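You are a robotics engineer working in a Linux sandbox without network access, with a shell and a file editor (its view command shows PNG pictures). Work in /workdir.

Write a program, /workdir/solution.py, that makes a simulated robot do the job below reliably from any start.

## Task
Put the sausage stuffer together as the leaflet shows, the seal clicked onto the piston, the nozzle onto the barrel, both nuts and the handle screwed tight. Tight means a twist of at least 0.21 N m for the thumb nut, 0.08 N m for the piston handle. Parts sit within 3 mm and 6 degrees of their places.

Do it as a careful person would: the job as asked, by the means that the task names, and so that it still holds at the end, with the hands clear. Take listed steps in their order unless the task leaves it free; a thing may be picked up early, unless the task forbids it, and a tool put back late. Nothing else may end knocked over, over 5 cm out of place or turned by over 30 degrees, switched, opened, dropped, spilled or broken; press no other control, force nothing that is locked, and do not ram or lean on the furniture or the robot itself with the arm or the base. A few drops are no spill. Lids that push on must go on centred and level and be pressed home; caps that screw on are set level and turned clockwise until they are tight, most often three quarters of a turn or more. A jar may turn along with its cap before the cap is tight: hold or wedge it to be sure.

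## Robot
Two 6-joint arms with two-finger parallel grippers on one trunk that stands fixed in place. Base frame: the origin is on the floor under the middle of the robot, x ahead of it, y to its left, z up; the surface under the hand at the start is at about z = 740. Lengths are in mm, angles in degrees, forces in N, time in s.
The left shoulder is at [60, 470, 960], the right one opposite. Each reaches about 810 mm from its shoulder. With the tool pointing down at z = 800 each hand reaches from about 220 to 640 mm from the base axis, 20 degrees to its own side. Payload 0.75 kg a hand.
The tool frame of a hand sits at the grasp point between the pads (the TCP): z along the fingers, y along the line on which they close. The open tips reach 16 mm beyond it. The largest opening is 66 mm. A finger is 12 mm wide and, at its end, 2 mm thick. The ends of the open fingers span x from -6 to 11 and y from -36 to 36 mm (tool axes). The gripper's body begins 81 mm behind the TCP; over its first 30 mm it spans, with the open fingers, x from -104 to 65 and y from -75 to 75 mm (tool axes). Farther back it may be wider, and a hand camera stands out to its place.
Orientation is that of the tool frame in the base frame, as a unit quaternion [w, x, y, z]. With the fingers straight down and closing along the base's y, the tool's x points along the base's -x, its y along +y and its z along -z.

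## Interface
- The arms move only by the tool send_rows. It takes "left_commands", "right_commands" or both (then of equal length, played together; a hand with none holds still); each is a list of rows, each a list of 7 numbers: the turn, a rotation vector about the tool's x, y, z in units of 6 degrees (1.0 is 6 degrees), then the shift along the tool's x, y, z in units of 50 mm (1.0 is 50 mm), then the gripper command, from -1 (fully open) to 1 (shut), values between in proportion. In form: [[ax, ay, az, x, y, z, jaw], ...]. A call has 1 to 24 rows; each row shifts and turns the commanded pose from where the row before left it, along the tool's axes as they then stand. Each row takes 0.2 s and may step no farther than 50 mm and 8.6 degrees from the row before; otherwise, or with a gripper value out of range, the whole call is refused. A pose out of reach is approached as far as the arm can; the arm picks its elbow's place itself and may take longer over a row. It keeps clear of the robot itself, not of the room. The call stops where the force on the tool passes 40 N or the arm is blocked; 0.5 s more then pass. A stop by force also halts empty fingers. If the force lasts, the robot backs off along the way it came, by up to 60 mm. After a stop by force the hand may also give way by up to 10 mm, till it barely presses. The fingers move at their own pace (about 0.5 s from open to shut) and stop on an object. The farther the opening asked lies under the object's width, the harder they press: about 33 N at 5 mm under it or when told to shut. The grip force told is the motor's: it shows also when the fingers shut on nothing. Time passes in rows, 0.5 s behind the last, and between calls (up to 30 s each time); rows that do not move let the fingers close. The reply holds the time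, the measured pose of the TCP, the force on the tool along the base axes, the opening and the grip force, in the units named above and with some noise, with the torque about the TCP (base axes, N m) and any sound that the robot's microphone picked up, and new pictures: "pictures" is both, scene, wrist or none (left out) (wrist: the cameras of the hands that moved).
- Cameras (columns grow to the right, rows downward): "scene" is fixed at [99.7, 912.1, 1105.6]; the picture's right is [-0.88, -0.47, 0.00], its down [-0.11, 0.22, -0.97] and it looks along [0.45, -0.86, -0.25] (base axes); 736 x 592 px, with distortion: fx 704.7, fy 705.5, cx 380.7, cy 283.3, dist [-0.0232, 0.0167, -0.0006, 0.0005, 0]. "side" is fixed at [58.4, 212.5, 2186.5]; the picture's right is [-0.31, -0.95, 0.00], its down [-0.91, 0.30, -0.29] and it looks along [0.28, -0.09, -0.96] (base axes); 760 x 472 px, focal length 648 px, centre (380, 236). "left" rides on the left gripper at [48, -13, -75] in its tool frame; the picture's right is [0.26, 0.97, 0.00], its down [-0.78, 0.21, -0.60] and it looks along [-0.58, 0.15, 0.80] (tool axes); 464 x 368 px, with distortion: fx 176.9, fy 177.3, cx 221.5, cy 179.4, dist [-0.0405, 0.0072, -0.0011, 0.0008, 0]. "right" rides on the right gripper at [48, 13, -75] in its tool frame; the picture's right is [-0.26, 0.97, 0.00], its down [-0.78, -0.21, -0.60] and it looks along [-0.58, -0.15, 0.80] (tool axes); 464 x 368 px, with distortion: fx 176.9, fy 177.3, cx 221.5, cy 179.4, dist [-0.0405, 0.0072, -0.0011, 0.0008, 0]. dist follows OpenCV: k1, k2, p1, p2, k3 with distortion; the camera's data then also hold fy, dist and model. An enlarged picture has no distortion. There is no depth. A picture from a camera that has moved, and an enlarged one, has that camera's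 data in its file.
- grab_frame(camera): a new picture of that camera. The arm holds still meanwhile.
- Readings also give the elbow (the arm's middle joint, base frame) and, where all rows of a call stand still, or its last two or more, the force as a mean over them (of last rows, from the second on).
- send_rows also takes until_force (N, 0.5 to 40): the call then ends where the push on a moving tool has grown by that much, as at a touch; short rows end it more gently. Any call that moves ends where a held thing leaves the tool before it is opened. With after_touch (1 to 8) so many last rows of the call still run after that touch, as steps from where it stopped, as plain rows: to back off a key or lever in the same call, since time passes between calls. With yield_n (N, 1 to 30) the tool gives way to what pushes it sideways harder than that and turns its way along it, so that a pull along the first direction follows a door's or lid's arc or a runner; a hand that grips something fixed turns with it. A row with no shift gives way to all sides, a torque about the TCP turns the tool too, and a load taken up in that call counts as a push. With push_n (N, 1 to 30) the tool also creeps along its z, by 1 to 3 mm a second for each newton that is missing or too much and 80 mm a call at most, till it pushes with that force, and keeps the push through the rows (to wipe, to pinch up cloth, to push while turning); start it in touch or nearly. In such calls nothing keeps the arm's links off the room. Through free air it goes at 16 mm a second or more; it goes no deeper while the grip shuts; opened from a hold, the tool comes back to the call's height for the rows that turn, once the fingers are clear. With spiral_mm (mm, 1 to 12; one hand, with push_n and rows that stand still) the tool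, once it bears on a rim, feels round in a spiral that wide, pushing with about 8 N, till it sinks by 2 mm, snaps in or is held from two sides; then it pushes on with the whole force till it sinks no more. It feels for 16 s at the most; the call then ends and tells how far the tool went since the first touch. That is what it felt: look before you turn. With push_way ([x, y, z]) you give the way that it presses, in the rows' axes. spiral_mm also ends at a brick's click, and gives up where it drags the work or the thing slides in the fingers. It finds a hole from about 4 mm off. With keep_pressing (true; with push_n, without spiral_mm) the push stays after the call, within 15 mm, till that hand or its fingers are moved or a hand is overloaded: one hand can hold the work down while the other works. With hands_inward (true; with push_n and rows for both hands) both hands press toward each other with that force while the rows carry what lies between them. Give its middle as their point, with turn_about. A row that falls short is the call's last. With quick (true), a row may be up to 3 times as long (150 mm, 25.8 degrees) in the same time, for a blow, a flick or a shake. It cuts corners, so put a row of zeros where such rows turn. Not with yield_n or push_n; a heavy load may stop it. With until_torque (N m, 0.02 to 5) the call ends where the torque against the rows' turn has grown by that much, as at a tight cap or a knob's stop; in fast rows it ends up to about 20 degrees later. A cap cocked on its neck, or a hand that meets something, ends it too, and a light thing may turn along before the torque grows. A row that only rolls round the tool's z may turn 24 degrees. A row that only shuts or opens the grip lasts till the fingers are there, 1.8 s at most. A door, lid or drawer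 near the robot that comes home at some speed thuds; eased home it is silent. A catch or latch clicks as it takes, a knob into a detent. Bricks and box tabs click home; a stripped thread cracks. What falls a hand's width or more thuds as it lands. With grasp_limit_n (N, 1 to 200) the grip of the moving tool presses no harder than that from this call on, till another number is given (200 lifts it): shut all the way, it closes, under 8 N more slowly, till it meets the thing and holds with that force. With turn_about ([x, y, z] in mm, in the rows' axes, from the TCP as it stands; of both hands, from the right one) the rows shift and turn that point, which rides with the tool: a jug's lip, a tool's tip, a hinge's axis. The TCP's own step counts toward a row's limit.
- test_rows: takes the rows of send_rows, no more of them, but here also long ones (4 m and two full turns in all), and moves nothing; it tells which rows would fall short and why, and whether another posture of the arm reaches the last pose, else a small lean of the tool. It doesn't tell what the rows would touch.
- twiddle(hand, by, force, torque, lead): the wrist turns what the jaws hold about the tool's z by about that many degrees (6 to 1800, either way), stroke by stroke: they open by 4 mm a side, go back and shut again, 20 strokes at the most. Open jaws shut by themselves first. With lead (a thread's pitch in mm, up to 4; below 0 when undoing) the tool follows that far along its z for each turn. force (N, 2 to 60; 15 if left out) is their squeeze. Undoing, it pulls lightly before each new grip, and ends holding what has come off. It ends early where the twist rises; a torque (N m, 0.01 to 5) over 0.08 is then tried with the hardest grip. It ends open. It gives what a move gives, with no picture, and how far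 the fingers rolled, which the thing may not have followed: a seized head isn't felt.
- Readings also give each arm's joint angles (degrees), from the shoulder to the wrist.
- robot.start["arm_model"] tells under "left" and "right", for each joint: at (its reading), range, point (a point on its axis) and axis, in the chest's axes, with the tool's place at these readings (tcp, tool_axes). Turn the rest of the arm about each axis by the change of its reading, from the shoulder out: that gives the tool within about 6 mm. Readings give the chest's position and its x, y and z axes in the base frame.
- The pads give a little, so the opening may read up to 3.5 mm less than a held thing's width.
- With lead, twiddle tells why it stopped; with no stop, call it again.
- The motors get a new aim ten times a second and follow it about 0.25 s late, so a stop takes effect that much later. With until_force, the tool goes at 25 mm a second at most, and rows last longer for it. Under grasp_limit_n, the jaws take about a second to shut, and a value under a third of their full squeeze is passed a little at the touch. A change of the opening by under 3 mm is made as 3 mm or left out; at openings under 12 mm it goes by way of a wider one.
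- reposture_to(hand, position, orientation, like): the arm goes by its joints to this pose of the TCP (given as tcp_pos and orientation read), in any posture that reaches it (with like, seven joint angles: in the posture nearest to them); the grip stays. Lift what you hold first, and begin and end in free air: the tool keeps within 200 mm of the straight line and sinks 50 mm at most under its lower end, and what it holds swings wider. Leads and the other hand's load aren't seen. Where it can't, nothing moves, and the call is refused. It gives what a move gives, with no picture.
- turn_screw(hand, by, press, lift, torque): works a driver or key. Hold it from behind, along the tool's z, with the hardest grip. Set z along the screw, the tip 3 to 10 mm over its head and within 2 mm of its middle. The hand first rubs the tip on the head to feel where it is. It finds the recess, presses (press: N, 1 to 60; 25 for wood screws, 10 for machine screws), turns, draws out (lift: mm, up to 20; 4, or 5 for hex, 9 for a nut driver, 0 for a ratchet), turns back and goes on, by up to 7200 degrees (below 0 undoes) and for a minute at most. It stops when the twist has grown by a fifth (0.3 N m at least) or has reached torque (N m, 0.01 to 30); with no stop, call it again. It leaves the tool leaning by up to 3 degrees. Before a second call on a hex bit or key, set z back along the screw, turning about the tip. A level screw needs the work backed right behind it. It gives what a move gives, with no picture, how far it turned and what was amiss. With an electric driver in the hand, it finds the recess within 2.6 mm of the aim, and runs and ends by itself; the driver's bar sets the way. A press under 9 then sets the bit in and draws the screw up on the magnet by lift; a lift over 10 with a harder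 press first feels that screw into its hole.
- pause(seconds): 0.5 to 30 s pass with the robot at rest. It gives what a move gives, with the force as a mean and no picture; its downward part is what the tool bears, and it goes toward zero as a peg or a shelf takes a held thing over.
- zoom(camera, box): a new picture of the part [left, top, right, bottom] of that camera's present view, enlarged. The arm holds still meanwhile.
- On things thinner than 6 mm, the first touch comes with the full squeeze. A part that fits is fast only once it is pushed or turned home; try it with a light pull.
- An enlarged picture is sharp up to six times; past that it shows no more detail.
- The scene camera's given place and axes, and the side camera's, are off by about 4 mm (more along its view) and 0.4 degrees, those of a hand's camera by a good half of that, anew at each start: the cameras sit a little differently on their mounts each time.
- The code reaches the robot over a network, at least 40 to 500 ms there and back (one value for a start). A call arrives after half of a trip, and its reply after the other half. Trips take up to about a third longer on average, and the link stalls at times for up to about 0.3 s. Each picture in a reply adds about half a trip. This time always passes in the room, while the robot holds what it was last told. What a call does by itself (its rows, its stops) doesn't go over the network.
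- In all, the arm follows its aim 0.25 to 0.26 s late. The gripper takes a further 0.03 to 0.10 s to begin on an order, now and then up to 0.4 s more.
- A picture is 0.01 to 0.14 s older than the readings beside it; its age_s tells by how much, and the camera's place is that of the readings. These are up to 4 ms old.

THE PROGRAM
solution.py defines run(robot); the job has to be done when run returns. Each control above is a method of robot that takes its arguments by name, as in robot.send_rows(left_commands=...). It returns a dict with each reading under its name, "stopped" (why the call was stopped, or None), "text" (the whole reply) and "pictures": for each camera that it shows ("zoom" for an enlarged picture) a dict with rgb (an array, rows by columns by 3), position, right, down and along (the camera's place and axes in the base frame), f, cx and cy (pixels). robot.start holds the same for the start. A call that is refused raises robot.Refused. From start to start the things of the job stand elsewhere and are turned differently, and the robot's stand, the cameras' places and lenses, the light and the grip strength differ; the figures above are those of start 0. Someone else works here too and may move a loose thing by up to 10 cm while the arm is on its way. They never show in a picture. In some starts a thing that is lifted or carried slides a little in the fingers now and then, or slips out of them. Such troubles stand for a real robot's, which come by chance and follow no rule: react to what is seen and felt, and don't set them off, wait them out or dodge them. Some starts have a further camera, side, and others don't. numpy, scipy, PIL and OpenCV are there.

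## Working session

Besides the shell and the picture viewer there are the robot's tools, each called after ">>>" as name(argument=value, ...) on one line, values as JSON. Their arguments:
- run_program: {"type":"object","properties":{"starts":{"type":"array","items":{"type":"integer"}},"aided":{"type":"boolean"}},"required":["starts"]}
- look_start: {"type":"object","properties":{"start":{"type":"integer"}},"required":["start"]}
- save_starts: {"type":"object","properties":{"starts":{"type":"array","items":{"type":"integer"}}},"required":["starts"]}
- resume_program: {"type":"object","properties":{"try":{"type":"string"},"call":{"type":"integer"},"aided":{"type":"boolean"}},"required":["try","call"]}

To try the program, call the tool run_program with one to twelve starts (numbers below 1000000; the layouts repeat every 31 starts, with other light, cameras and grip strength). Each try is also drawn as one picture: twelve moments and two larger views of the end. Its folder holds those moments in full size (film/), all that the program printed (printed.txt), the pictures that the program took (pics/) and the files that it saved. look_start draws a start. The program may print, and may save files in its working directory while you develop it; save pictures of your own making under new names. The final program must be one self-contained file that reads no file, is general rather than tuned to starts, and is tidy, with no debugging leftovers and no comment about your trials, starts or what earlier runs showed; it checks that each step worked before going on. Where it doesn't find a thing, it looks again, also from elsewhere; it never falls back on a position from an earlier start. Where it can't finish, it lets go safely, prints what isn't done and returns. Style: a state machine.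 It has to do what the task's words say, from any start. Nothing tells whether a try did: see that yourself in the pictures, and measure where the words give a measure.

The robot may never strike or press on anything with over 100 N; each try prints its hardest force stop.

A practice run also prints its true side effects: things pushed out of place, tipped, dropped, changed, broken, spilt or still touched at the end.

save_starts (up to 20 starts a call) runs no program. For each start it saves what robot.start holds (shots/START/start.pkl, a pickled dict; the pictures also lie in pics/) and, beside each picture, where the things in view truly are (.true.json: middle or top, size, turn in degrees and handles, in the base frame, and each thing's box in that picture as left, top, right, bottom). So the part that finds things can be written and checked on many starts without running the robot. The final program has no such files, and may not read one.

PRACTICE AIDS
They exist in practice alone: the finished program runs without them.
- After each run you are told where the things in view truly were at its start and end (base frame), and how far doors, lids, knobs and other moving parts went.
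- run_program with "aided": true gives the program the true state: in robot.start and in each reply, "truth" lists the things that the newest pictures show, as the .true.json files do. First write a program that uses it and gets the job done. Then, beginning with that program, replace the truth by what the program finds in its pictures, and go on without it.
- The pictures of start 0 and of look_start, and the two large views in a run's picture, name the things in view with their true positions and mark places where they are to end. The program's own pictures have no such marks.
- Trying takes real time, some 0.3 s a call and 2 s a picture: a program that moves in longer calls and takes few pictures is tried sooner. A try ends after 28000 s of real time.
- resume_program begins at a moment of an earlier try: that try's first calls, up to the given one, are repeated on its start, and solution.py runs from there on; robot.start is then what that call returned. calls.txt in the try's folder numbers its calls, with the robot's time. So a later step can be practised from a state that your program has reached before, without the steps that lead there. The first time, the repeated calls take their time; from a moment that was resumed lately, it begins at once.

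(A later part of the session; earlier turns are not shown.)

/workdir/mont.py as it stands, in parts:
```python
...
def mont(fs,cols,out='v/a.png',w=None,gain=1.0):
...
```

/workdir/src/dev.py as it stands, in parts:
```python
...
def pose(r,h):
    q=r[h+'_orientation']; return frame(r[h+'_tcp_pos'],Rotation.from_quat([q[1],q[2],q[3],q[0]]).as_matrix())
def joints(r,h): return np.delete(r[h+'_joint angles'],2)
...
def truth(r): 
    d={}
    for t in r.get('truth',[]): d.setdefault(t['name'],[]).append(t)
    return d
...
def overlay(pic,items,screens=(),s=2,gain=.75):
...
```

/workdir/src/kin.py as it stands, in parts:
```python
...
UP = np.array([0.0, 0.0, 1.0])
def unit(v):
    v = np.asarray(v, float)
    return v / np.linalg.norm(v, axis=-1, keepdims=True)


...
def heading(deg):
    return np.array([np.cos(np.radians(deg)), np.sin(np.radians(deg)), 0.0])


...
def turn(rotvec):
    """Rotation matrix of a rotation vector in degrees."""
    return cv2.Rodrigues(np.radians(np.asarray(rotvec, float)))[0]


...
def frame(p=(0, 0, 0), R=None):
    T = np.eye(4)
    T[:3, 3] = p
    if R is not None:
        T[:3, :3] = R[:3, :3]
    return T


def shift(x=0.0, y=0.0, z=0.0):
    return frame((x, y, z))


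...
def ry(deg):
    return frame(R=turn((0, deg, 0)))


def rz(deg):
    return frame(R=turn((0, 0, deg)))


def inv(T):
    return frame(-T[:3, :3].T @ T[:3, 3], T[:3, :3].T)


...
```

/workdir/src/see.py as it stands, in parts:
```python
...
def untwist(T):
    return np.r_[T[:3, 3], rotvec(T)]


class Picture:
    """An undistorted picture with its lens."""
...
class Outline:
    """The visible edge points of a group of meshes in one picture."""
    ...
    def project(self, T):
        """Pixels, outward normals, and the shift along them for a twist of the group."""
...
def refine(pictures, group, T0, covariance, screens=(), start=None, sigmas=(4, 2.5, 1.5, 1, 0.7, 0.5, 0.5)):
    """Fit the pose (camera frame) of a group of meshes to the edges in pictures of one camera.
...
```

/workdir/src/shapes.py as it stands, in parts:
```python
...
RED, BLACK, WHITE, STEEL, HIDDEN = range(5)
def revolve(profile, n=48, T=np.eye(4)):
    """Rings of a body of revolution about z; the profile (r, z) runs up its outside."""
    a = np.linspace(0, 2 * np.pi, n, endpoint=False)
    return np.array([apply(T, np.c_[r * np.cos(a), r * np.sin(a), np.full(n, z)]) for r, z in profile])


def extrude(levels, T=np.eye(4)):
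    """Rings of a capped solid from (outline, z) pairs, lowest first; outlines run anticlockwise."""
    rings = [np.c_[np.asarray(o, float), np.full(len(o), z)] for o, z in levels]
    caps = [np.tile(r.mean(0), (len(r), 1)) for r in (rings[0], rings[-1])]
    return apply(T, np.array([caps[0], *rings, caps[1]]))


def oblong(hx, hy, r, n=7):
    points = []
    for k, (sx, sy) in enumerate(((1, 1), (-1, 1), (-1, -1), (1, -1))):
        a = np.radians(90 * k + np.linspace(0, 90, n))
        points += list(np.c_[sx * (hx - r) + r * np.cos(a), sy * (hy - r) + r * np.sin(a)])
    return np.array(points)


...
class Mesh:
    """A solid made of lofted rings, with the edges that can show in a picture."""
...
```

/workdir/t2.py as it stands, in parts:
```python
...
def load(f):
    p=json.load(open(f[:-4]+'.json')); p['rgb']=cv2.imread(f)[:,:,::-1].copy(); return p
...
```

```bash
cd /workdir; cat src/dev.py mont.py solution.py; cat all.txt | head -50
```

```text
import pickle,time
from kin import *
def pose(r,h):
    q=r[h+'_orientation']; return frame(r[h+'_tcp_pos'],Rotation.from_quat([q[1],q[2],q[3],q[0]]).as_matrix())
def joints(r,h): return np.delete(r[h+'_joint angles'],2)
class A0:
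    def __init__(s,robot,h):
        s.r=robot;s.h=h;s.cmd=pose(robot.start,h);s.last=robot.start;s.jaw=-1;s.log=[]
        s.band=np.array([.2,.6,.6,.3,.3,.5])
    @property
    def T(s): return pose(s.last,s.h)
    @property
    def q(s): return inverse(s.h,s.T,joints(s.last,s.h))
    def send(s,Ts,**k):
        for i in range(0,len(Ts),24):
            rows=[]
            for T in Ts[i:i+24]:
                D=inv(s.cmd)@T; rows.append(list(rotvec(D)/6)+list(D[:3,3]/50)+[s.jaw]); s.cmd=T
            s.last=s.r.send_rows(**{s.h+'_commands':rows},**k)
            s.log.append((s.cmd,{a:b for a,b in s.last.items() if a!='pictures'}))
            if s.last['stopped']: print('STOP',s.last['stopped']); break
        return s.last
    def line(s,T,step=40,still=0,**k):
        d,a=gap(s.cmd,T); n=int(max(d/step,a/8))+1
        return s.send([blend(s.cmd,T,(i+1)/n) for i in range(n)]+[T]*still,**k)
    def settle(s,T,n=4,show=False):
        qs=inverse(s.h,T,s.q)
        for i in range(n):
            q=s.q; c=inverse(s.h,s.cmd,q); e=qs-q; lag=c-q
            if show: print('   ',np.round(s.T[:3,3]-T[:3,3],1),np.round(e,2),np.round(lag,2))
            if gap(s.T,T)[0]<.3 and gap(s.T,T)[1]<.3: break
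            tol=np.array([.02,.03,.04,.1,.07,.2])
            new=c.copy()
            for j in range(6):
                if abs(e[j])<tol[j]: continue
                sg=np.sign(e[j])
                new[j]=qs[j]+sg*max(sg*lag[j],.7*s.band[j])
            s.send([forward(s.h,new)]*2)
        if show: print('  =',np.round(s.T[:3,3]-T[:3,3],1),np.round(qs-s.q,2))
def truth(r): 
    d={}
    for t in r.get('truth',[]): d.setdefault(t['name'],[]).append(t)
    return d
def cam_of(p): return frame(p['position'],np.array([p['right'],p['down'],p['along']]).T)
import json
def loadpic(f):
    p=json.load(open(f[:-4]+'.json')); p['rgb']=cv2.imread(f)[:,:,::-1].copy(); return p
def overlay(pic,items,screens=(),s=2,gain=.75):
    from see import Outline
    im=cv2.resize((255*(pic.rgb[:,:,::-1]/255.)**gain).astype(np.uint8),None,fx=s,fy=s,interpolation=cv2.INTER_CUBIC)
    for group,T in items:
        o=Outline(pic,group,T,screens,spacing=5)
        if not len(o.points): continue
        uv,n,J=o.project(T); off,w,_=o.match(T,.7)
        for p,a,b in zip(uv,off,w):
            cv2.circle(im,tuple(int(x) for x in ((p+.5)*s-.5)*16),14,(0,255,0) if abs(a)<1 and b>.3 else (255,128,0),-1,cv2.LINE_AA,4)
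    return im
import cv2,sys,numpy as np,glob
def mont(fs,cols,out='v/a.png',w=None,gain=1.0):
    ims=[cv2.imread(f) if isinstance(f,str) else f for f in fs]
    W=w or max(i.shape[1] for i in ims)
    ims=[cv2.resize(i,(W,int(i.shape[0]*W/i.shape[1])),interpolation=cv2.INTER_AREA if W<i.shape[1] else cv2.INTER_CUBIC) for i in ims]
    if gain!=1: ims=[(255*(i/255.)**(1/gain)).astype(np.uint8) for i in ims]
    for f,i in zip(fs,ims):
        if isinstance(f,str): cv2.putText(i,f.split('/')[-1][:-4],(3,14),0,.45,(0,255,255),1)
    rows=[]
    for k in range(0,len(ims),cols):
        r=ims[k:k+cols];H=max(i.shape[0] for i in r)
        r=[np.pad(i,((0,H-i.shape[0]),(0,0),(0,0))) for i in r]
        while len(r)<cols: r.append(r[0]*0)
        rows.append(np.hstack(r))
    cv2.imwrite(out,np.vstack(rows))
if __name__=='__main__':
    mont(sys.argv[4:],int(sys.argv[1]),w=int(sys.argv[2]) or None,gain=float(sys.argv[3]))
import sys; sys.path.insert(0,'/workdir/src')
from dev import *
from parts0 import *
def run(robot):
    tr=truth(robot.start); geo=[]; cal=[]; rng=np.random.default_rng(1)
    arms={h:A0(robot,h) for h in SIDE}
    def quat(T): return list(np.roll(Rotation.from_matrix(T[:3,:3]).as_quat(),1))
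    def repo(h,T):
        a=arms[h]; t=time.time()
        a.last=robot.reposture_to(hand=h,position=list(T[:3,3]),orientation=quat(T),like=list(np.insert(inverse(h,T),2,0))); a.cmd=T
        a.log.append((T,a.last,time.time()-t))
    park={h:tool_frame((250,620*SIDE[h],1080),180) for h in SIDE}
    try:
        for h in SIDE: repo(h,park[h])
        for cam in ('scene','side'):
            p=robot.start['pictures'].get(cam)
            if p is None: continue
            for name,ts in tr.items():
                if name not in NAME or name=='parts tray': continue
                t=ts[0]; c=apply(inv(cam_of(p)),t['centre']); u=p['cx']+p['f']*c[0]/c[2]; v=p['cy']+p['f']*c[1]/c[2]
                H,W=p['rgb'].shape[:2]; hh=max(p['f']*np.linalg.norm(t['size'])*.45/c[2],H/12); ww=hh*W/H
                if not(10<u<W-10 and 10<v<H-10): continue
                u=np.clip(u,ww,W-ww); v=np.clip(v,hh,H-hh)
                geo.append((cam,t,robot.zoom(camera=cam,box=[int(u-ww),int(v-hh),int(u+ww),int(v+hh)])['pictures']['zoom']))
        B=np.array(tr['stuffer base'][0]['centre'])-[0,0,40]
        for h in SIDE:
            a=arms[h]; M=inv(pose(robot.start,h))@cam_of(robot.start['pictures'][h]); n=0
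            while n<16:
                T=tool_frame([*(B[:2]+rng.uniform(-220,220,2)),rng.uniform(960,1040)],bearing(shoulder(h)-B)+rng.uniform(-130,130),rng.uniform(-45,60))@rx(rng.uniform(-30,30))
                q=inverse(h,T)
                if q is None or q[2]<25 or q[2]>150 or not 20<q[4]<115 or abs(q[5])>150 or abs(q[3])>100 or T[0,3]<250 or apply(T,(-115,0,-100))[2]<965 or apply(T,(-115,0,-100))[0]>540 or T[0,3]>520: continue
                c=apply(inv(T@M),B)
                if not(c[2]>150 and abs(c[0]/c[2])<.45 and -.65<c[1]/c[2]<-.3 and c[2]<330): continue
                try: repo(h,T)
                except robot.Refused as e: print(e); continue
                a.send([T]); n+=1
                cal.append((h,a.last,robot.zoom(camera=h,box=[50,0,400,278])['pictures']['zoom']))
            repo(h,park[h])
        if abs(B[0]-425)<2:
            h='left'; a=arms[h]; T=tool_frame((380,250,900),150,35); repo(h,frame((0,0,80))@T); a.line(T,still=2)
            for nm,D in [('zero',np.eye(4)),('tiny',rx(.001)),('tr',shift(y=1)),('rot',rz(.3)),('rot',rx(.3))]:
                print(nm,[tuple(joints(a.send([a.cmd@D]*2),h)[3:5].tolist()) for i in range(7)])
    finally:
        pickle.dump((robot.start,geo,cal,{h:a.log for h,a in arms.items()}),open('data.pkl','wb'))
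== start 0 ['scene', 'right', 'left', 'side'] [323.5, 143.0, 1009.7] [327.6, -131.4, 1003.7]
  scene [  99.7  912.1 1105.6] [ 0.4519 -0.8575 -0.2458] 704.7 (592, 736, 3) hand 176.9 (368, 464, 3)
    guide bridge [409.0, -332.0, 751.0] [186.0, 34.0, 14.0] -87.0 0 [744.0, 758.0]
    oregano shaker [695.0, -251.0, 786.0] [44.0, 44.0, 85.0] -90.0 0 [744.0, 829.0]
    parts tray [424.0, -331.0, 745.0] [280.0, 320.0, 10.0] -87.0 0 [740.0, 750.0]
    parts tray [471.0, 343.0, 752.0] [280.0, 320.0, 25.0] -94.0 0 [740.0, 765.0]
    piston handle [302.0, -153.0, 755.0] [100.0, 26.0, 30.0] 72.0 0 [740.0, 770.0]
    piston seal [492.0, -255.0, 750.0] [73.0, 73.0, 12.0] -122.0 0 [744.0, 756.0]
    sausage nozzle [408.0, 272.0, 764.0] [30.0, 30.0, 100.0] -94.0 90 [749.0, 779.0]
    stuffer barrel [538.0, 398.0, 799.0] [81.0, 110.0, 114.0] -94.0 90 [744.0, 854.0]
    stuffer base [444.0, -3.0, 826.0] [200.0, 125.0, 172.0] 101.0 0 [740.0, 912.0]
    stuffer piston [511.0, -388.0, 836.0] [72.0, 72.0, 184.0] -87.0 0 [744.0, 928.0]
    thumb nut [316.0, -336.0, 754.0] [32.0, 28.0, 20.0] 141.0 0 [744.0, 764.0]
    thumb nut [444.0, 362.0, 754.0] [32.0, 28.0, 20.0] -37.0 0 [744.0, 764.0]
== start 1 ['scene', 'right', 'left', 'side'] [328.4, 130.1, 991.2] [299.6, -188.8, 1080.4]
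  scene [ 295.4 1343.3 1297.4] [ 0.1192 -0.9392 -0.322 ] 796.3 (592, 736, 3) hand 176.9 (368, 464, 3)
    guide bridge [454.0, -372.0, 751.0] [186.0, 34.0, 14.0] 94.0 0 [744.0, 758.0]
    parts tray [426.0, 310.0, 752.0] [280.0, 320.0, 25.0] -92.0 0 [740.0, 765.0]
    parts tray [442.0, -340.0, 745.0] [280.0, 320.0, 10.0] -78.0 0 [740.0, 750.0]
    piston handle [346.0, -382.0, 759.0] [100.0, 26.0, 30.0] -14.0 0 [744.0, 774.0]
    piston seal [513.0, -263.0, 750.0] [73.0, 73.0, 12.0] -78.0 0 [744.0, 756.0]
    sausage nozzle [365.0, 237.0, 764.0] [30.0, 30.0, 100.0] -92.0 90 [749.0, 779.0]
    stuffer barrel [491.0, 368.0, 799.0] [81.0, 110.0, 114.0] -92.0 90 [744.0, 854.0]
    stuffer base [452.0, 14.0, 826.0] [200.0, 125.0, 172.0] 113.0 0 [740.0, 912.0]
    stuffer piston [538.0, -381.0, 836.0] [72.0, 72.0, 184.0] -78.0 0 [744.0, 928.0]
    thumb nut [295.0, 340.0, 754.0] [32.0, 28.0, 20.0] 41.0 0 [744.0, 764.0]
    thumb nut [372.0, -300.0, 754.0] [32.0, 28.0, 20.0] -78.0 0 [744.0, 764.0]
== start 2 ['scene', 'right', 'left', 'side'] [275.7, 89.1, 1065.9] [326.5, -133.4, 1036.3]
  scene [ 386.2 -994.6 1067.7] [-0.0957  0.9651 -0.2438] 766.2 (592, 736, 3) hand 176.9 (368, 464, 3)
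    {'name': 'checked napkin', 'centre': [661.0, -99.0, 764.0], 'corners': [[566.0, -113.0, 741.0], [688.0, -230.0, 743.0], [775.0, -118.0, 741.0], [631.0, 4.0, 760.0]], 'top_z': 811.0, 'own_corners': [[566.0, -113.0, 741.0], [617.0, -16.0, 740.0], [700.0, -29.0, 741.0], [688.0, -230.0, 743.0]], 'lies_open': 0.24, 'box': [348, 62, 437, 137]}
    fennel shaker [595.0, -377.0, 786.0] [44.0, 44.0, 85.0] -90.0 0 [744.0, 829.0]
    guide bridge [304.0, -389.0, 751.0] [186.0, 34.0, 14.0] -90.0 0 [744.0, 758.0]
    oregano shaker [595.0, -301.0, 786.0] [44.0, 44.0, 85.0] -90.0 0 [744.0, 829.0]
    parts tray [319.0, -389.0, 745.0] [280.0, 320.0, 10.0] -90.0 0 [740.0, 750.0]
    parts tray [338.0, 308.0, 752.0] [280.0, 320.0, 25.0] -91.0 0 [740.0, 765.0]
    piston handle [299.0, -187.0, 755.0] [100.0, 26.0, 30.0] -100.0 0 [740.0, 770.0]
    piston seal [386.0, -308.0, 750.0] [73.0, 73.0, 12.0] -141.0 0 [744.0, 756.0]
    sausage nozzle [278.0, 234.0, 764.0] [30.0, 30.0, 100.0] -91.0 90 [749.0, 779.0]
    stuffer barrel [403.0, 366.0, 799.0] [81.0, 110.0, 114.0] -91.0 90 [744.0, 854.0]
    stuffer base [434.0, -30.0, 826.0] [200.0, 125.0, 172.0] -78.0 0 [740.0, 912.0]
    stuffer piston [404.0, -450.0, 836.0] [72.0, 72.0, 184.0] -90.0 0 [744.0, 928.0]
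    thumb nut [235.0, 353.0, 754.0] [32.0, 28.0, 20.0] -106.0 0 [744.0, 764.0]
    thumb nut [245.0, -439.0, 754.0] [32.0, 28.0, 20.0] -101.0 0 [744.0, 764.0]
== start 3 ['scene', 'right', 'left', 'side'] [286.8, -24.0, 996.7] [302.9, -326.3, 996.9]
  scene [ 154.4  760.8 1211.7] [ 0.3623 -0.8461 -0.391 ] 616.6 (592, 736, 3) hand 176.9 (368, 464, 3)
    guide bridge [368.0, -551.0, 751.0] [186.0, 34.0, 14.0] -5.0 0 [744.0, 758.0]
    parts tray [427.0, -522.0, 745.0] [280.0, 320.0, 10.0] -94.0 0 [740.0, 750.0]
    parts tray [471.0, 140.0, 752.0] [280.0, 320.0, 25.0] -94.0 0 [740.0, 765.0]
    piston handle [321.0, -440.0, 759.0] [100.0, 26.0, 30.0] 79.0 0 [744.0, 774.0]
    piston seal [516.0, -468.0, 750.0] [73.0, 73.0, 12.0] -94.0 0 [744.0, 756.0]
```

View /workdir/start0/pics/000_scene.png

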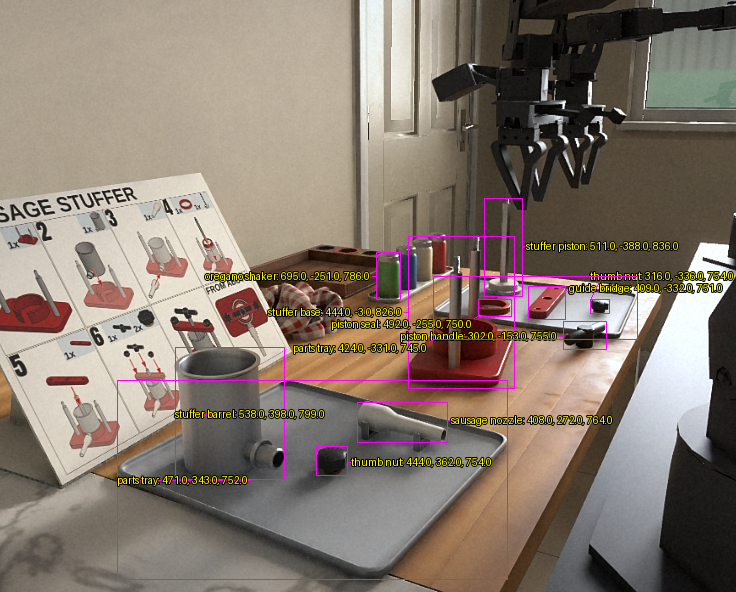

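View /workdir/start0/pics/000_side.png

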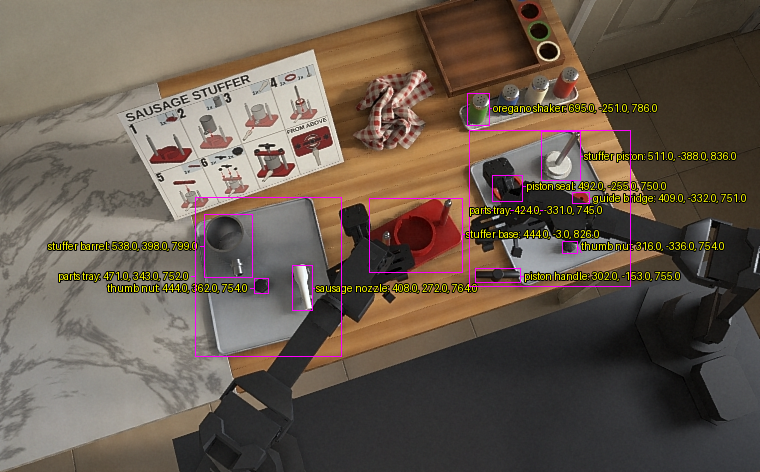

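```bash
cd /workdir; cat t4.py; python3 - <<'E'
import json,glob,pickle
import numpy as np
for s in range(31):
    d=pickle.load(open(f'shots/{s}/start.pkl','rb'))
    T={}
    for f in glob.glob(f'shots/{s}/pics/*.true.json'):
        j=json.load(open(f))
        for t in (j if isinstance(j,list) else j.get('things',[])):
            T.setdefault(t['name'],{})[tuple(t['centre'])]=t
    g=lambda n:list(T.get(n,{}).values())
    b=g('stuffer base')[0]
    print(s,'side' in d['pictures'],'base',b['centre'][:2],'slot',(b['yaw']-90+180)%360-180,'barrel',[t['centre'][:2] for t in g('stuffer barrel')],'piston',[t['centre'][:2] for t in g('stuffer piston')],'seal',[t['centre'][:2] for t in g('piston seal')], 'dL %.0f dR %.0f'%(np.hypot(b['centre'][0]-60,b['centre'][1]-470),np.hypot(b['centre'][0]-60,b['centre'][1]+470)))
E
```

```text
import sys; sys.path.insert(0,'src')
from dev import *; from see import *; import parts0; from parts0 import *
from mont import mont
np.set_printoptions(suppress=True,linewidth=170,precision=2)
views={}
for s in (17,24,25):
    st,geo,cal,logs=pickle.load(open(f'runs/009_start{s}/data.pkl','rb'))
    for cam,t,p in geo:
        p=Picture(p); views.setdefault(NAME[t['name']],[]).append([p,inv(p.stated)@true_pose(t)])
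tr={}
for t in json.load(open('shots/0/pics/000_scene.true.json'))['things']: tr.setdefault(NAME.get(t['name']),[]).append(t)
for i,n,k in [(1,'barrel',0),(2,'nozzle',0),(3,'base',0),(4,'piston',0),(8,'piston',0),(4,'bridge',0),(8,'seal',0),(6,'nut',0),(5,'nut',1),(5,'handle',0)]:
    p=Picture(loadpic('runs/004_start0/pics/%03d_zoom.png'%i)); views[n].append([p,inv(p.stated)@true_pose(tr[n][k])])
def coarse(p,g,T0,R=40,yaws=(0,)):
    gx=cv2.Sobel(p.tones,cv2.CV_32F,1,0)/8; gy=cv2.Sobel(p.tones,cv2.CV_32F,0,1)/8
    best=(-1,None)
    maps=[]
    for k in range(8):
        a=k*np.pi/8; m=np.sqrt(((gx*np.cos(a)+gy*np.sin(a))**2).mean(2)); m=cv2.GaussianBlur(cv2.dilate(m/(m+.25),np.ones((3,3))),(0,0),1); maps.append(np.pad(m,R+1))
    for y in yaws:
        T=T0@rz(y); o=Outline(p,g,T,()); uv,n,J=o.project(T); k=np.round(np.arctan2(n[:,1],n[:,0])/(np.pi/8)).astype(int)%8
        S=sum(maps[b][v+1:v+2*R+2,u+1:u+2*R+2] for (u,v),b in zip(np.round(uv).astype(int),k))/len(k)
        v,u=np.unravel_index(S.argmax(),S.shape)
        if S.max()>best[0]: best=(S.max(),frame(np.array([u-R,v-R,0])*T[2,3]/p.f)@T)
    return best[1]
def fitgeo(n,free,iters=5):
    P=dict(P0[n]); fn=getattr(parts0,n); V=views[n]; m=fn(**P)
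    Ts=[coarse(p,[(m,np.eye(4))],T0,yaws=range(0,60,5) if n=='nut' else range(0,60,10) if n=='piston' else (0,)) for p,T0 in V]; T0s=list(Ts)
    cov=np.diag([4,4,4,.3,.3,3.])**2
    if n=='nozzle': cov=np.diag([4,4,4,.3,.3,1])**2
    for it,sg in enumerate([4,3,2,1.5,1,1,.7,.7,.6]):
        m=fn(**P); g=[(m,np.eye(4))]; dm=[fn(**{**P,k:P[k]+.01}) for k in free]
        A=np.eye(len(free))/1.5**2; b=np.array([P0[n][k]-P[k] for k in free])/1.5**2; shs=[]
        for vi,(p,_) in enumerate(V):
            T,_,_,sh,c=refine([p],g,T0s[vi],cov,start=Ts[vi],sigmas=(sg,sg,sg)); Ts[vi]=T; shs.append(sh)
            o=Outline(p,g,T,()); off,w,J=o.match(T,sg); w=w/(1+(off/(1.2*sg))**2)**2/(2.5*sg)**2
            a,bb=m.edges[:,0],m.edges[:,1]; d=bb-a
            t=np.clip(np.einsum('nej,ej->ne',o.points[:,None]-a,d)/(d*d).sum(1),0,1); e=np.linalg.norm(a+t[...,None]*d-o.points[:,None],axis=2).argmin(1); t=t[np.arange(len(e)),e][:,None]
            G=np.array([((( (x.edges[e,0]*(1-t)+x.edges[e,1]*t)-o.points)/.01)*J[:,:3]).sum(1) if len(x.edges)==len(m.edges) else np.zeros(len(e)) for x in dm]).T
            pr=np.linalg.inv(cov); H=J.T@(w[:,None]*J)+pr; K=G.T@(w[:,None]*J)@np.linalg.inv(H)
            A+=G.T@(w[:,None]*G)-K@(J.T@(w[:,None]*G)); b+=G.T@(w*off)-K@(J.T@(w*off)-pr@untwist(inv(T0s[vi])@T))
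        for k,x in zip(free,np.linalg.solve(A,b)): P[k]=float(P[k]+x)
    sd=np.sqrt(np.diag(np.linalg.inv(A)))
    print(n,' '.join(f'{k}={P[k]:.2f}({s:.2f})' for k,s in zip(free,sd)),np.array(shs))
    if n=='nut': print([round(rotvec(inv(v[1])@T)[2]) for v,T in zip(V,Ts)])
    m=fn(**P); return [overlay(p,[([(m,np.eye(4))],T)],s=1) for (p,_),T in zip(V,Ts)]
fixed=dict(base=['hx','hy','sh'],barrel=['h'],nozzle=['l','b0'],piston=['l','r'],seal=[],bridge=['hx'],nut=[],handle=['l'])
if __name__=='__main__':
  for n in sys.argv[1:] or fixed:
    mont(fitgeo(n,[k for k in P0[n] if k not in fixed[n]])[:6],3,w=640,out=f'v/fit_{n}.png')
0 True base [444.0, -3.0] slot 11.0 barrel [[538.0, 398.0]] piston [[511.0, -388.0]] seal [[492.0, -255.0]] dL 609 dR 605
1 True base [452.0, 14.0] slot 23.0 barrel [[491.0, 368.0]] piston [[538.0, -381.0]] seal [[513.0, -263.0]] dL 601 dR 623
2 True base [434.0, -30.0] slot -168.0 barrel [[403.0, 366.0]] piston [[404.0, -450.0]] seal [[386.0, -308.0]] dL 624 dR 577
3 True base [501.0, -191.0] slot -170.0 barrel [[538.0, 195.0]] piston [[508.0, -588.0]] seal [[516.0, -468.0]] dL 795 dR 522
4 True base [515.0, 10.0] slot -180.0 barrel [[505.0, 384.0]] piston [[495.0, -401.0]] seal [[527.0, -264.0]] dL 647 dR 661
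5 True base [507.0, -9.0] slot -165.0 barrel [[499.0, 391.0]] piston [[529.0, -419.0]] seal [[523.0, -293.0]] dL 655 dR 642
6 True base [414.0, -97.0] slot 100.0 barrel [[397.0, 238.0]] piston [[402.0, -499.0]] seal [[420.0, -351.0]] dL 668 dR 514
7 True base [440.0, -4.0] slot -21.0 barrel [[514.0, 374.0]] piston [[513.0, -374.0]] seal [[511.0, -254.0]] dL 608 dR 601
8 True base [524.0, -51.0] slot 157.0 barrel [[532.0, 359.0]] piston [[311.0, -457.0]] seal [[537.0, -337.0]] dL 698 dR 625
9 True base [447.0, 64.0] slot -140.0 barrel [[472.0, 423.0]] piston [[472.0, -312.0]] seal [[475.0, -207.0]] dL 561 dR 659
10 True base [379.0, 87.0] slot -76.0 barrel [[491.0, 458.0]] piston [[431.0, -382.0]] seal [[460.0, -210.0]] dL 498 dR 642
11 True base [391.0, 51.0] slot 49.0 barrel [[453.0, 466.0]] piston [[474.0, -361.0]] seal [[467.0, -241.0]] dL 534 dR 617
12 True base [420.0, 57.0] slot 80.0 barrel [[460.0, 447.0]] piston [[463.0, -317.0]] seal [[469.0, -196.0]] dL 548 dR 638
13 True base [459.0, -98.0] slot 178.0 barrel [[510.0, 293.0]] piston [[518.0, -435.0]] seal [[518.0, -323.0]] dL 694 dR 546
14 True base [437.0, -32.0] slot 159.0 barrel [[473.0, 348.0]] piston [[478.0, -413.0]] seal [[455.0, -256.0]] dL 628 dR 578
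15 True base [519.0, 16.0] slot 7.0 barrel [[516.0, 373.0]] piston [[512.0, -404.0]] seal [[491.0, -290.0]] dL 646 dR 668
16 True base [518.0, 74.0] slot 20.0 barrel [[570.0, 421.0]] piston [[556.0, -350.0]] seal [[567.0, -222.0]] dL 605 dR 711
17 True base [425.0, 28.0] slot -28.0 barrel [[437.0, 392.0]] piston [[399.0, -386.0]] seal [[416.0, -247.0]] dL 573 dR 617
18 True base [486.0, 154.0] slot 84.0 barrel [[510.0, 474.0]] piston [[514.0, -293.0]] seal [[507.0, -134.0]] dL 530 dR 756
19 True base [456.0, 110.0] slot -88.0 barrel [[486.0, 470.0]] piston [[532.0, -273.0]] seal [[513.0, -154.0]] dL 535 dR 702
20 True base [514.0, 10.0] slot 160.0 barrel [[470.0, 455.0]] piston [[482.0, -349.0]] seal [[481.0, -200.0]] dL 646 dR 661
21 True base [399.0, -129.0] slot 70.0 barrel [[421.0, 277.0]] piston [[422.0, -494.0]] seal [[417.0, -370.0]] dL 688 dR 481
22 True base [409.0, 128.0] slot -119.0 barrel [[408.0, 465.0]] piston [[416.0, -289.0]] seal [[226.0, -248.0]] dL 489 dR 692
23 True base [438.0, 17.0] slot 47.0 barrel [[516.0, 376.0]] piston [[524.0, -344.0]] seal [[519.0, -224.0]] dL 590 dR 616
24 True base [362.0, 10.0] slot -142.0 barrel [[433.0, 417.0]] piston [[427.0, -395.0]] seal [[423.0, -275.0]] dL 550 dR 567
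25 True base [364.0, -71.0] slot 97.0 barrel [[417.0, 270.0]] piston [[428.0, -506.0]] seal [[409.0, -374.0]] dL 621 dR 502
26 True base [460.0, -103.0] slot -143.0 barrel [[452.0, 299.0]] piston [[459.0, -469.0]] seal [[466.0, -364.0]] dL 699 dR 543
27 True base [396.0, -147.0] slot -123.0 barrel [[412.0, 224.0]] piston [[429.0, -534.0]] seal [[395.0, -356.0]] dL 703 dR 466
28 True base [430.0, 83.0] slot 66.0 barrel [[511.0, 509.0]] piston [[537.0, -298.0]] seal [[530.0, -151.0]] dL 535 dR 665
29 True base [510.0, -179.0] slot 11.0 barrel [[558.0, 172.0]] piston [[587.0, -505.0]] seal [[550.0, -415.0]] dL 790 dR 536
30 True base [441.0, 105.0] slot -88.0 barrel [[463.0, 575.0]] piston [[450.0, -257.0]] seal [[485.0, -150.0]] dL 528 dR 690
```

```bash
cd /workdir; cat > src/parts.py <<'E'
from shapes import *

# ------------------------------------------------------------------- parts

TABLE, TRAY_FLOOR, CRADLE_AXIS = 740.0, 744.0, 764.0
PLATE, POST_Y, POST_SHOULDER, STUD_TOP = 14.0, 75.0, 148.0, 172.0
OUTLET_Z, COLLAR_X, SPIGOT_X, BARREL_TOP = 22.0, 55.0, 74.0, 110.0
FLANGE, HUB_TOP, ROD_TOP, PISTON_TOP = 8.0, 20.0, 175.0, 184.0
BRIDGE_THICKNESS = 14.0


def base_mesh():
    """Origin on the table under the cup; x out of the slot, y along the posts."""
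    section = ((40.8, PLATE), (40.8, 48), (47.2, 48), (47.2, PLATE))
    cup = np.array([[r * heading(a + s * (360 - 2 * a)) + z * UP
                     for r, z in section for a in [np.degrees(np.arcsin(11.9 / r))]]
                    for s in np.linspace(0, 1, 45)])
    cup = np.array([np.tile(cup[0].mean(0), (4, 1)), *cup, np.tile(cup[-1].mean(0), (4, 1))])
    edge = oblong(62.5, 100, 19.5)
    post = [(0, PLATE), (8, PLATE), (8, POST_SHOULDER), (3.9, POST_SHOULDER),
            (3.9, STUD_TOP - 1), (2.9, STUD_TOP), (0, STUD_TOP)]
    return Mesh((extrude([(edge, 0), (edge, PLATE - 1), (oblong(61.5, 99, 18.5), PLATE)]), RED), (cup, RED),
                *[(revolve(post, 24, shift(y=y)), STEEL) for y in (POST_Y, -POST_Y)])


def barrel_mesh():
    """Origin in the middle of its bottom; x along the outlet."""
    body = [(0, 0), (40, 0), (40, 108), (42.5, 108), (42.5, BARREL_TOP), (37.9, BARREL_TOP), (37.9, 3), (0, 3)]
    outlet = [(11, 39), (11, 50), (14.5, 50), (14.5, COLLAR_X), (11, COLLAR_X), (11, SPIGOT_X - 1.2),
              (9.8, SPIGOT_X), (7.9, SPIGOT_X), (7.9, 40), (0, 40)]
    return Mesh((revolve(body), STEEL), (revolve(outlet, 24, shift(z=OUTLET_Z) @ ry(90)), STEEL))


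def nozzle_mesh():
    """Origin in the wide mouth; x towards the thin end."""
    wall = [(11.3, 0), (15, 0), (15, 26), (9.5, 40), (7.5, 100), (6.1, 100), (6.1, 40), (11.3, 26), (11.3, 0)]
    return Mesh((revolve(wall, 32, ry(90)), WHITE))


def piston_mesh():
    """Origin in the middle of its face; x towards a corner of the six-sided rod."""
    head = [(0, 0), (34, 0), (36, 2), (36, FLANGE), (29, FLANGE), (29, HUB_TOP - 1.5), (27.5, HUB_TOP), (0, HUB_TOP)]
    rod = [(0, HUB_TOP), (8, HUB_TOP), (8, ROD_TOP - 1), (7, ROD_TOP), (0, ROD_TOP)]
    stud = [(3.9, ROD_TOP), (3.9, PISTON_TOP - 1), (2.9, PISTON_TOP), (0, PISTON_TOP)]
    return Mesh((revolve(head), WHITE), (revolve(rod, 6), STEEL), (revolve(stud, 16), STEEL))


def seal_mesh():
    return Mesh((revolve([(29.3, 0), (35.5, 0), (36.5, 1), (36.5, 11), (35.5, 12), (29.3, 12), (29.3, 0)]), RED))


def bridge_mesh():
    """Origin under the middle hole; y along its length."""
    edge, top = oblong(17, 93, 16.5), BRIDGE_THICKNESS
    holes = [(revolve([(r + 0.01, top), (r, top), (r, top - 1)], 24, shift(y=y)), STEEL)
             for r, y in ((8.9, 0), (4.9, POST_Y), (4.9, -POST_Y))]
    return Mesh((extrude([(edge, 0), (edge, top)]), RED), *holes)


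def nut_mesh():
    """Origin under the thread; x towards one of the six lobes."""
    lobes = np.array([(15 + np.cos(np.radians(6 * a))) * heading(a)[:2] for a in np.arange(0, 360, 7.5)])
    return Mesh((revolve([(0, 0), (10, 0), (10, 7)], 24), STEEL),
                (extrude([(lobes, 7), (lobes, 18), (lobes / 2, 19.7)]), BLACK))


def handle_mesh():
    """Origin under the thread; x along the bar."""
    bar = [(0, -50), (6, -50), (8.5, -47.5), (8.5, 47.5), (6, 50), (0, 50)]
    return Mesh((revolve([(0, 0), (13, 0), (13, 28), (11, 30), (0, 30)], 32), BLACK),
                (revolve(bar, 24, shift(z=20) @ ry(90)), BLACK))


MESH = {"base": base_mesh(), "barrel": barrel_mesh(), "nozzle": nozzle_mesh(), "piston": piston_mesh(),
        "seal": seal_mesh(), "bridge": bridge_mesh(), "nut": nut_mesh(), "handle": handle_mesh()}
E
cat >> src/dev.py <<'E'
NAME={'stuffer base':'base','stuffer barrel':'barrel','sausage nozzle':'nozzle','stuffer piston':'piston','piston seal':'seal','guide bridge':'bridge','thumb nut':'nut','piston handle':'handle','parts tray':'tray'}
def true_pose(t):
    n=NAME.get(t['name']); c=t['centre']; z=t['foot_top_z'][0]; y=t['yaw']
    if n in('base','bridge','tray'): return frame((c[0],c[1],z))@rz(y-90)
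    if n=='barrel': return frame((c[0],c[1],z))@rz(y-90)@shift(-17)
    if n=='nozzle': return frame(c)@rz(y-90)@shift(-50)
    if n=='nut': y+=30
    return frame((c[0],c[1],z))@rz(y)
np.set_printoptions(suppress=True,linewidth=170,precision=2)
E
cat > t5.py <<'E'
import sys; sys.path.insert(0,'src')
from dev import *; from see import *; from parts import *
from mont import mont
def coarse(p,g,T0,R=60):
    gx=cv2.Sobel(p.tones,cv2.CV_32F,1,0)/8; gy=cv2.Sobel(p.tones,cv2.CV_32F,0,1)/8
    maps=[]
    for k in range(8):
        a=k*np.pi/8; m=np.sqrt(((gx*np.cos(a)+gy*np.sin(a))**2).mean(2)); m=cv2.GaussianBlur(cv2.dilate(m/(m+.25),np.ones((3,3))),(0,0),1); maps.append(np.pad(m,R+1))
    best=(-1,None)
    for roll in (-6,-3,0,3,6):
      for sc in (.97,1,1.03):
        u=unit(T0[:3,3]); T=frame(R=turn(u*roll))@T0; T[:3,3]*=sc
        o=Outline(p,g,T,()); uv,n,J=o.project(T); k=np.round(np.arctan2(n[:,1],n[:,0])/(np.pi/8)).astype(int)%8
        S=sum(maps[b][v+1:v+2*R+2,u+1:u+2*R+2] for (u,v),b in zip(np.round(uv).astype(int),k))/len(k)
        v,u=np.unravel_index(S.argmax(),S.shape)
        a=T[:3,3]; b=a+np.array([u-R,v-R,0])*T[2,3]/p.f
        if S.max()>best[0]: best=(S.max(),frame(R=turn(np.degrees(np.cross(unit(a),unit(b)))))@T)
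    return best[1]
out={}
for s in (17,24,25):
    st,geo,cal,logs=pickle.load(open(f'runs/009_start{s}/data.pkl','rb'))
    B=true_pose(truth(st)['stuffer base'][0]); g=[(MESH['base'],np.eye(4))]; ims=[]
    for h,r,p in cal:
        p=Picture(p); T0=inv(p.stated)@B
        T=coarse(p,g,T0); cov=np.diag([10,10,10,4,4,4.])**2
        T,H,gr,sh,c=refine([p],g,T,cov,sigmas=(6,4,2.5,1.5,1,.7,.5,.5,.5))
        E=inv(pose(r,h))@(B@inv(T))@inv(p.stated)@pose(r,h)
        print(s,h,joints(r,h),'%.2f'%sh,c,untwist(E),np.sqrt(np.diag(np.linalg.inv(H))))
        out.setdefault((s,h),[]).append((r,p.stated,T,H,sh,B)); ims.append(overlay(p,[(g,T)],s=1))
    mont(ims[:12],4,out=f'v/cal{s}.png')
pickle.dump(out,open('calfit.pkl','wb'))
E
python3 t5.py | cut -c1-170 | head -50
```

```text
17 left [ 74.1  14.6  88.8 -24.2  79.9  87.9] 0.61 347 [ 5.86  3.58 -2.76  0.56  2.02  3.34] [0.63 0.28 0.67 0.22 0.38 0.32]
17 left [  21.1   27.2   77.5   29.5   86.  -119.9] 0.67 354 [ 1.79 -3.52 -6.47 -2.26 -1.06  3.04] [0.27 0.57 0.61 0.24 0.18 0.16]
17 left [ 65.8   4.9 106.4 -23.3  48.5 -53.9] 0.73 409 [ 0.17 -5.64 -4.59  0.32 -1.42  1.94] [0.32 0.19 0.43 0.11 0.19 0.22]
17 left [ 29.   -0.9 121.3  41.6  36.9 -95.6] 0.72 361 [ 4.26 -2.64 -8.23 -1.44 -0.4   1.54] [0.44 0.45 0.54 0.2  0.26 0.2 ]
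17 left [  34.2   14.6   83.5   17.7   73.9 -137.6] 0.72 338 [ 0.06 -1.99 -4.44 -2.02 -0.57  2.59] [0.25 0.43 0.65 0.16 0.14 0.15]
17 left [ 73.2  46.6  35.5 -22.4 111.3 103.2] 0.64 397 [ 3.49  1.19 -3.06 -0.15  2.01  4.21] [0.35 0.28 0.55 0.17 0.22 0.18]
17 left [  32.6   32.3   57.6   24.6   75.8 -128.7] 0.68 387 [ 1.96 -2.   -5.53 -1.97 -0.88  2.56] [0.23 0.31 0.58 0.19 0.15 0.16]
17 left [ 26.    5.5 106.4  22.3  52.2 -26.4] 0.67 357 [ 4.35 -1.42 -7.24  0.11 -1.11  1.86] [0.42 0.51 0.64 0.2  0.23 0.19]
17 left [ 46.7  15.2  84.6  13.6  68.7 122.3] 0.61 375 [-1.72 -0.05 -5.06 -0.83  2.37  2.67] [0.29 0.25 0.72 0.32 0.29 0.25]
17 left [ 49.1  13.3  80.6  11.3  80.4 -41.6] 0.76 365 [ 1.22 -3.43 -5.17  0.78 -1.75  2.6 ] [0.35 0.26 0.64 0.15 0.21 0.22]
17 left [ 69.7  38.3  48.6 -20.3  95.7 -58.2] 0.66 364 [ 1.8  -4.11 -2.93  0.31 -2.38  3.61] [0.29 0.26 0.64 0.18 0.22 0.22]
17 left [61.6 26.5 67.4 -7.2 73.4  1.7] 0.70 426 [ 4.09 -1.68 -4.77  1.89 -0.59  2.92] [0.24 0.22 0.45 0.15 0.15 0.19]
17 left [ 28.4  14.5 101.3  42.7  55.6  72. ] 0.69 423 [ 0.37 -2.28 -5.99  0.72  0.99  1.94] [0.24 0.31 0.55 0.14 0.17 0.16]
17 left [37.5 15.4 83.8 14.1 78.8 62. ] 0.67 373 [ 1.78  0.31 -4.81  1.15  1.63  2.88] [0.29 0.28 0.61 0.21 0.2  0.24]
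17 left [ 58.4   0.4 106.4 -18.   50.4 -47.2] 0.74 375 [ 1.78 -5.64 -5.03  0.41 -1.23  1.89] [0.44 0.29 0.65 0.17 0.26 0.24]
17 left [  18.1   19.1   80.9   33.9   84.8 -143.6] 0.68 301 [ 0.77 -1.24 -7.37 -2.08 -0.25  2.73] [0.32 0.66 0.81 0.24 0.18 0.18]
17 right [ 57.3  -2.8 118.5  20.8  29.8 116.2] 0.56 373 [-3.24 -6.35  8.79  1.31 -2.66 -4.97] [0.35 0.5  0.64 0.16 0.19 0.2 ]
17 right [ 39.   36.5  54.2  31.8  88.1 -32. ] 0.60 404 [ 3.54 -5.11  7.61  1.65  4.45 -1.92] [0.26 0.3  0.59 0.14 0.15 0.17]
17 right [54.4 21.1 80.   9.8 58.1 15.2] 0.62 447 [ 1.13 -4.1   5.39  3.15  1.26 -3.76] [0.22 0.29 0.52 0.13 0.15 0.16]
17 right [ 48.8   6.9 105.5  16.1  37.6 -78.3] 0.63 385 [ 1.53  3.67  7.56 -2.14  1.79 -4.84] [0.21 0.38 0.5  0.17 0.13 0.16]
17 right [  49.5   36.8   55.1    5.6   66.5 -112.4] 0.58 468 [ 0.78  3.03  8.35 -3.04  1.5  -3.16] [0.17 0.21 0.49 0.21 0.17 0.16]
17 right [ 78.8  39.4  44.  -28.2  86.3  35. ] 0.64 325 [-5.74 -4.64  0.07  3.39 -0.88 -1.96] [0.52 0.32 0.64 0.16 0.25 0.3 ]
17 right [  53.3   12.    93.9  -15.9   59.  -124.8] 0.62 346 [ 3.73  1.45  4.59 -3.04  1.08 -4.06] [0.23 0.43 0.63 0.13 0.18 0.19]
17 right [ 61.2  44.5  31.4 -14.3  96.6  81.4] 0.64 326 [-5.97 -1.26  0.94  2.44 -2.99 -1.18] [0.27 0.23 0.54 0.16 0.16 0.21]
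17 right [ 69.9  16.6  83.  -21.6  60.5  13.8] 0.64 371 [-3.16 -6.12  2.43  2.74  0.56 -3.64] [0.31 0.32 0.58 0.15 0.18 0.17]
17 right [ 61.3  38.3  44.2  -8.2  88.1 -75.6] 0.65 379 [ 3.84 -1.78  2.96 -1.13  3.42 -2.01] [0.21 0.29 0.62 0.14 0.12 0.14]
17 right [ 59.4  14.3  90.1 -21.9  57.8   8.4] 0.56 387 [-2.51 -5.69  3.69  2.74  0.7  -4.08] [0.22 0.34 0.66 0.21 0.14 0.16]
17 right [ 59.9  29.5  56.4 -10.8  90.1 -86. ] 0.65 360 [ 5.78 -1.57  0.73 -1.86  3.21 -1.99] [0.24 0.39 0.77 0.19 0.15 0.17]
17 right [  19.8   37.9   55.2   41.   100.9 -125.2] 0.68 322 [ 4.92  1.2   5.28 -5.54  1.81 -1.29] [0.6  0.55 0.7  0.24 0.31 0.25]
17 right [ 46.1  21.9  72.8   4.5  66.9 -85.3] 0.57 398 [-1.24  4.98  5.54 -1.    3.93 -3.71] [0.28 0.39 0.74 0.23 0.24 0.21]
17 right [ 42.1  14.8  85.3  29.7  73.2 -52.4] 0.57 357 [ 7.12 -2.9   6.39 -0.29  4.08 -2.83] [0.23 0.47 0.72 0.21 0.18 0.22]
17 right [ 42.1   2.2 113.8   1.9  34.9  -5.2] 0.47 339 [ 4.69 -3.4   7.97  0.84  1.52 -4.89] [0.28 0.81 0.68 0.41 0.23 0.2 ]
24 left [  26.2   19.8   89.4   29.9   82.7 -123.2] 0.64 363 [ 4.55 -1.53 -3.61 -0.29  0.68 -0.14] [0.57 0.41 0.59 0.2  0.32 0.25]
24 left [ 39.9  16.2  83.8  32.6  75.2 -55.9] 0.69 380 [ 4.64 -0.33 -0.49 -0.86 -0.68 -0.24] [0.22 0.32 0.57 0.16 0.19 0.16]
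24 left [ 36.4  -7.4 128.3  42.   35.7 -95.2] 0.68 351 [ 6.91 -2.23 -6.55 -0.77  0.36 -0.13] [0.33 0.55 0.55 0.23 0.19 0.18]
24 left [  41.2    8.6   91.8   17.7   71.7 -137.7] 0.69 400 [ 1.41 -2.24 -1.82 -0.11  0.49 -0.04] [0.28 0.33 0.59 0.16 0.18 0.17]
24 left [  37.9   23.3   70.4   25.4   72.3 -132.5] 0.65 390 [ 0.67 -3.55 -1.44 -0.66  0.65  0.16] [0.36 0.27 0.64 0.23 0.24 0.24]
24 left [ 32.6  -1.8 115.2  22.9  50.4 -26.9] 0.55 341 [ 3.73  0.77 -5.   -0.77 -0.73 -0.16] [0.37 0.56 0.69 0.26 0.22 0.23]
24 left [ 54.2  11.1  90.4  13.6  66.8 122.9] 0.73 361 [ 0.55 -0.44  0.29  0.66 -0.4  -0.14] [0.2  0.26 0.54 0.13 0.13 0.14]
24 left [ 57.2   9.5  85.9  11.2  78.7 -40. ] 0.69 354 [ 0.57 -3.66 -1.23 -0.71 -0.36 -0.28] [0.22 0.39 0.74 0.17 0.18 0.18]
24 left [ 63.3  44.4  43.5 -16.7  90.5 -82.7] 0.67 462 [-3.56 -2.81  0.4  -1.09  0.19  0.15] [0.15 0.18 0.36 0.15 0.08 0.1 ]
24 left [68.3 23.6 71.9 -7.5 71.7  3.1] 0.65 369 [ 1.5  -5.79  0.16 -0.37 -0.69 -0.1 ] [0.25 0.35 0.59 0.13 0.14 0.17]
24 left [ 65.8  48.3  30.6 -14.1 105.9 -24.8] 0.71 410 [-1.83 -5.31  1.16 -1.04 -0.76  0.16] [0.19 0.19 0.46 0.11 0.11 0.15]
24 left [ 34.6   9.2 108.8  43.8  54.3  70.1] 0.72 433 [-2.99 -0.86 -3.69  0.34 -1.24 -0.43] [0.22 0.31 0.53 0.12 0.14 0.16]
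24 left [44.7  9.7 91.8 14.4 76.4 62.1] 0.64 358 [ 1.27 -1.78 -0.45  0.12 -1.06 -0.22] [0.23 0.37 0.67 0.14 0.14 0.15]
24 left [ 67.8  -3.  110.2 -19.6  50.9 -43.3] 0.68 359 [ 0.4  -5.9  -4.61 -0.39 -0.91  0.37] [0.23 0.43 0.68 0.19 0.16 0.16]
24 left [  38.6   43.2   41.7   18.6  103.5 -113.7] 0.64 420 [ 1.76 -1.16  1.12 -0.99  0.39 -0.23] [0.42 0.23 0.56 0.18 0.26 0.28]
24 left [  23.5   12.4   91.4   34.    82.4 -146.5] 0.68 356 [ 4.97 -1.02 -4.85  0.29  0.53  0.09] [0.58 0.45 0.69 0.22 0.28 0.24]
24 right [54.2 44.4 43.1  3.6 84.1 74.8] 0.76 419 [ 1.2  -3.09 -5.3  -3.75  5.71  3.29] [0.14 0.16 0.35 0.15 0.1  0.11]
24 right [ 74.4  -0.2 114.  -43.5  55.7  44.8] 0.59 371 [15.92  0.1   0.97 -4.11  3.49  5.56] [0.63 0.26 0.57 0.21 0.43 0.3 ]
```

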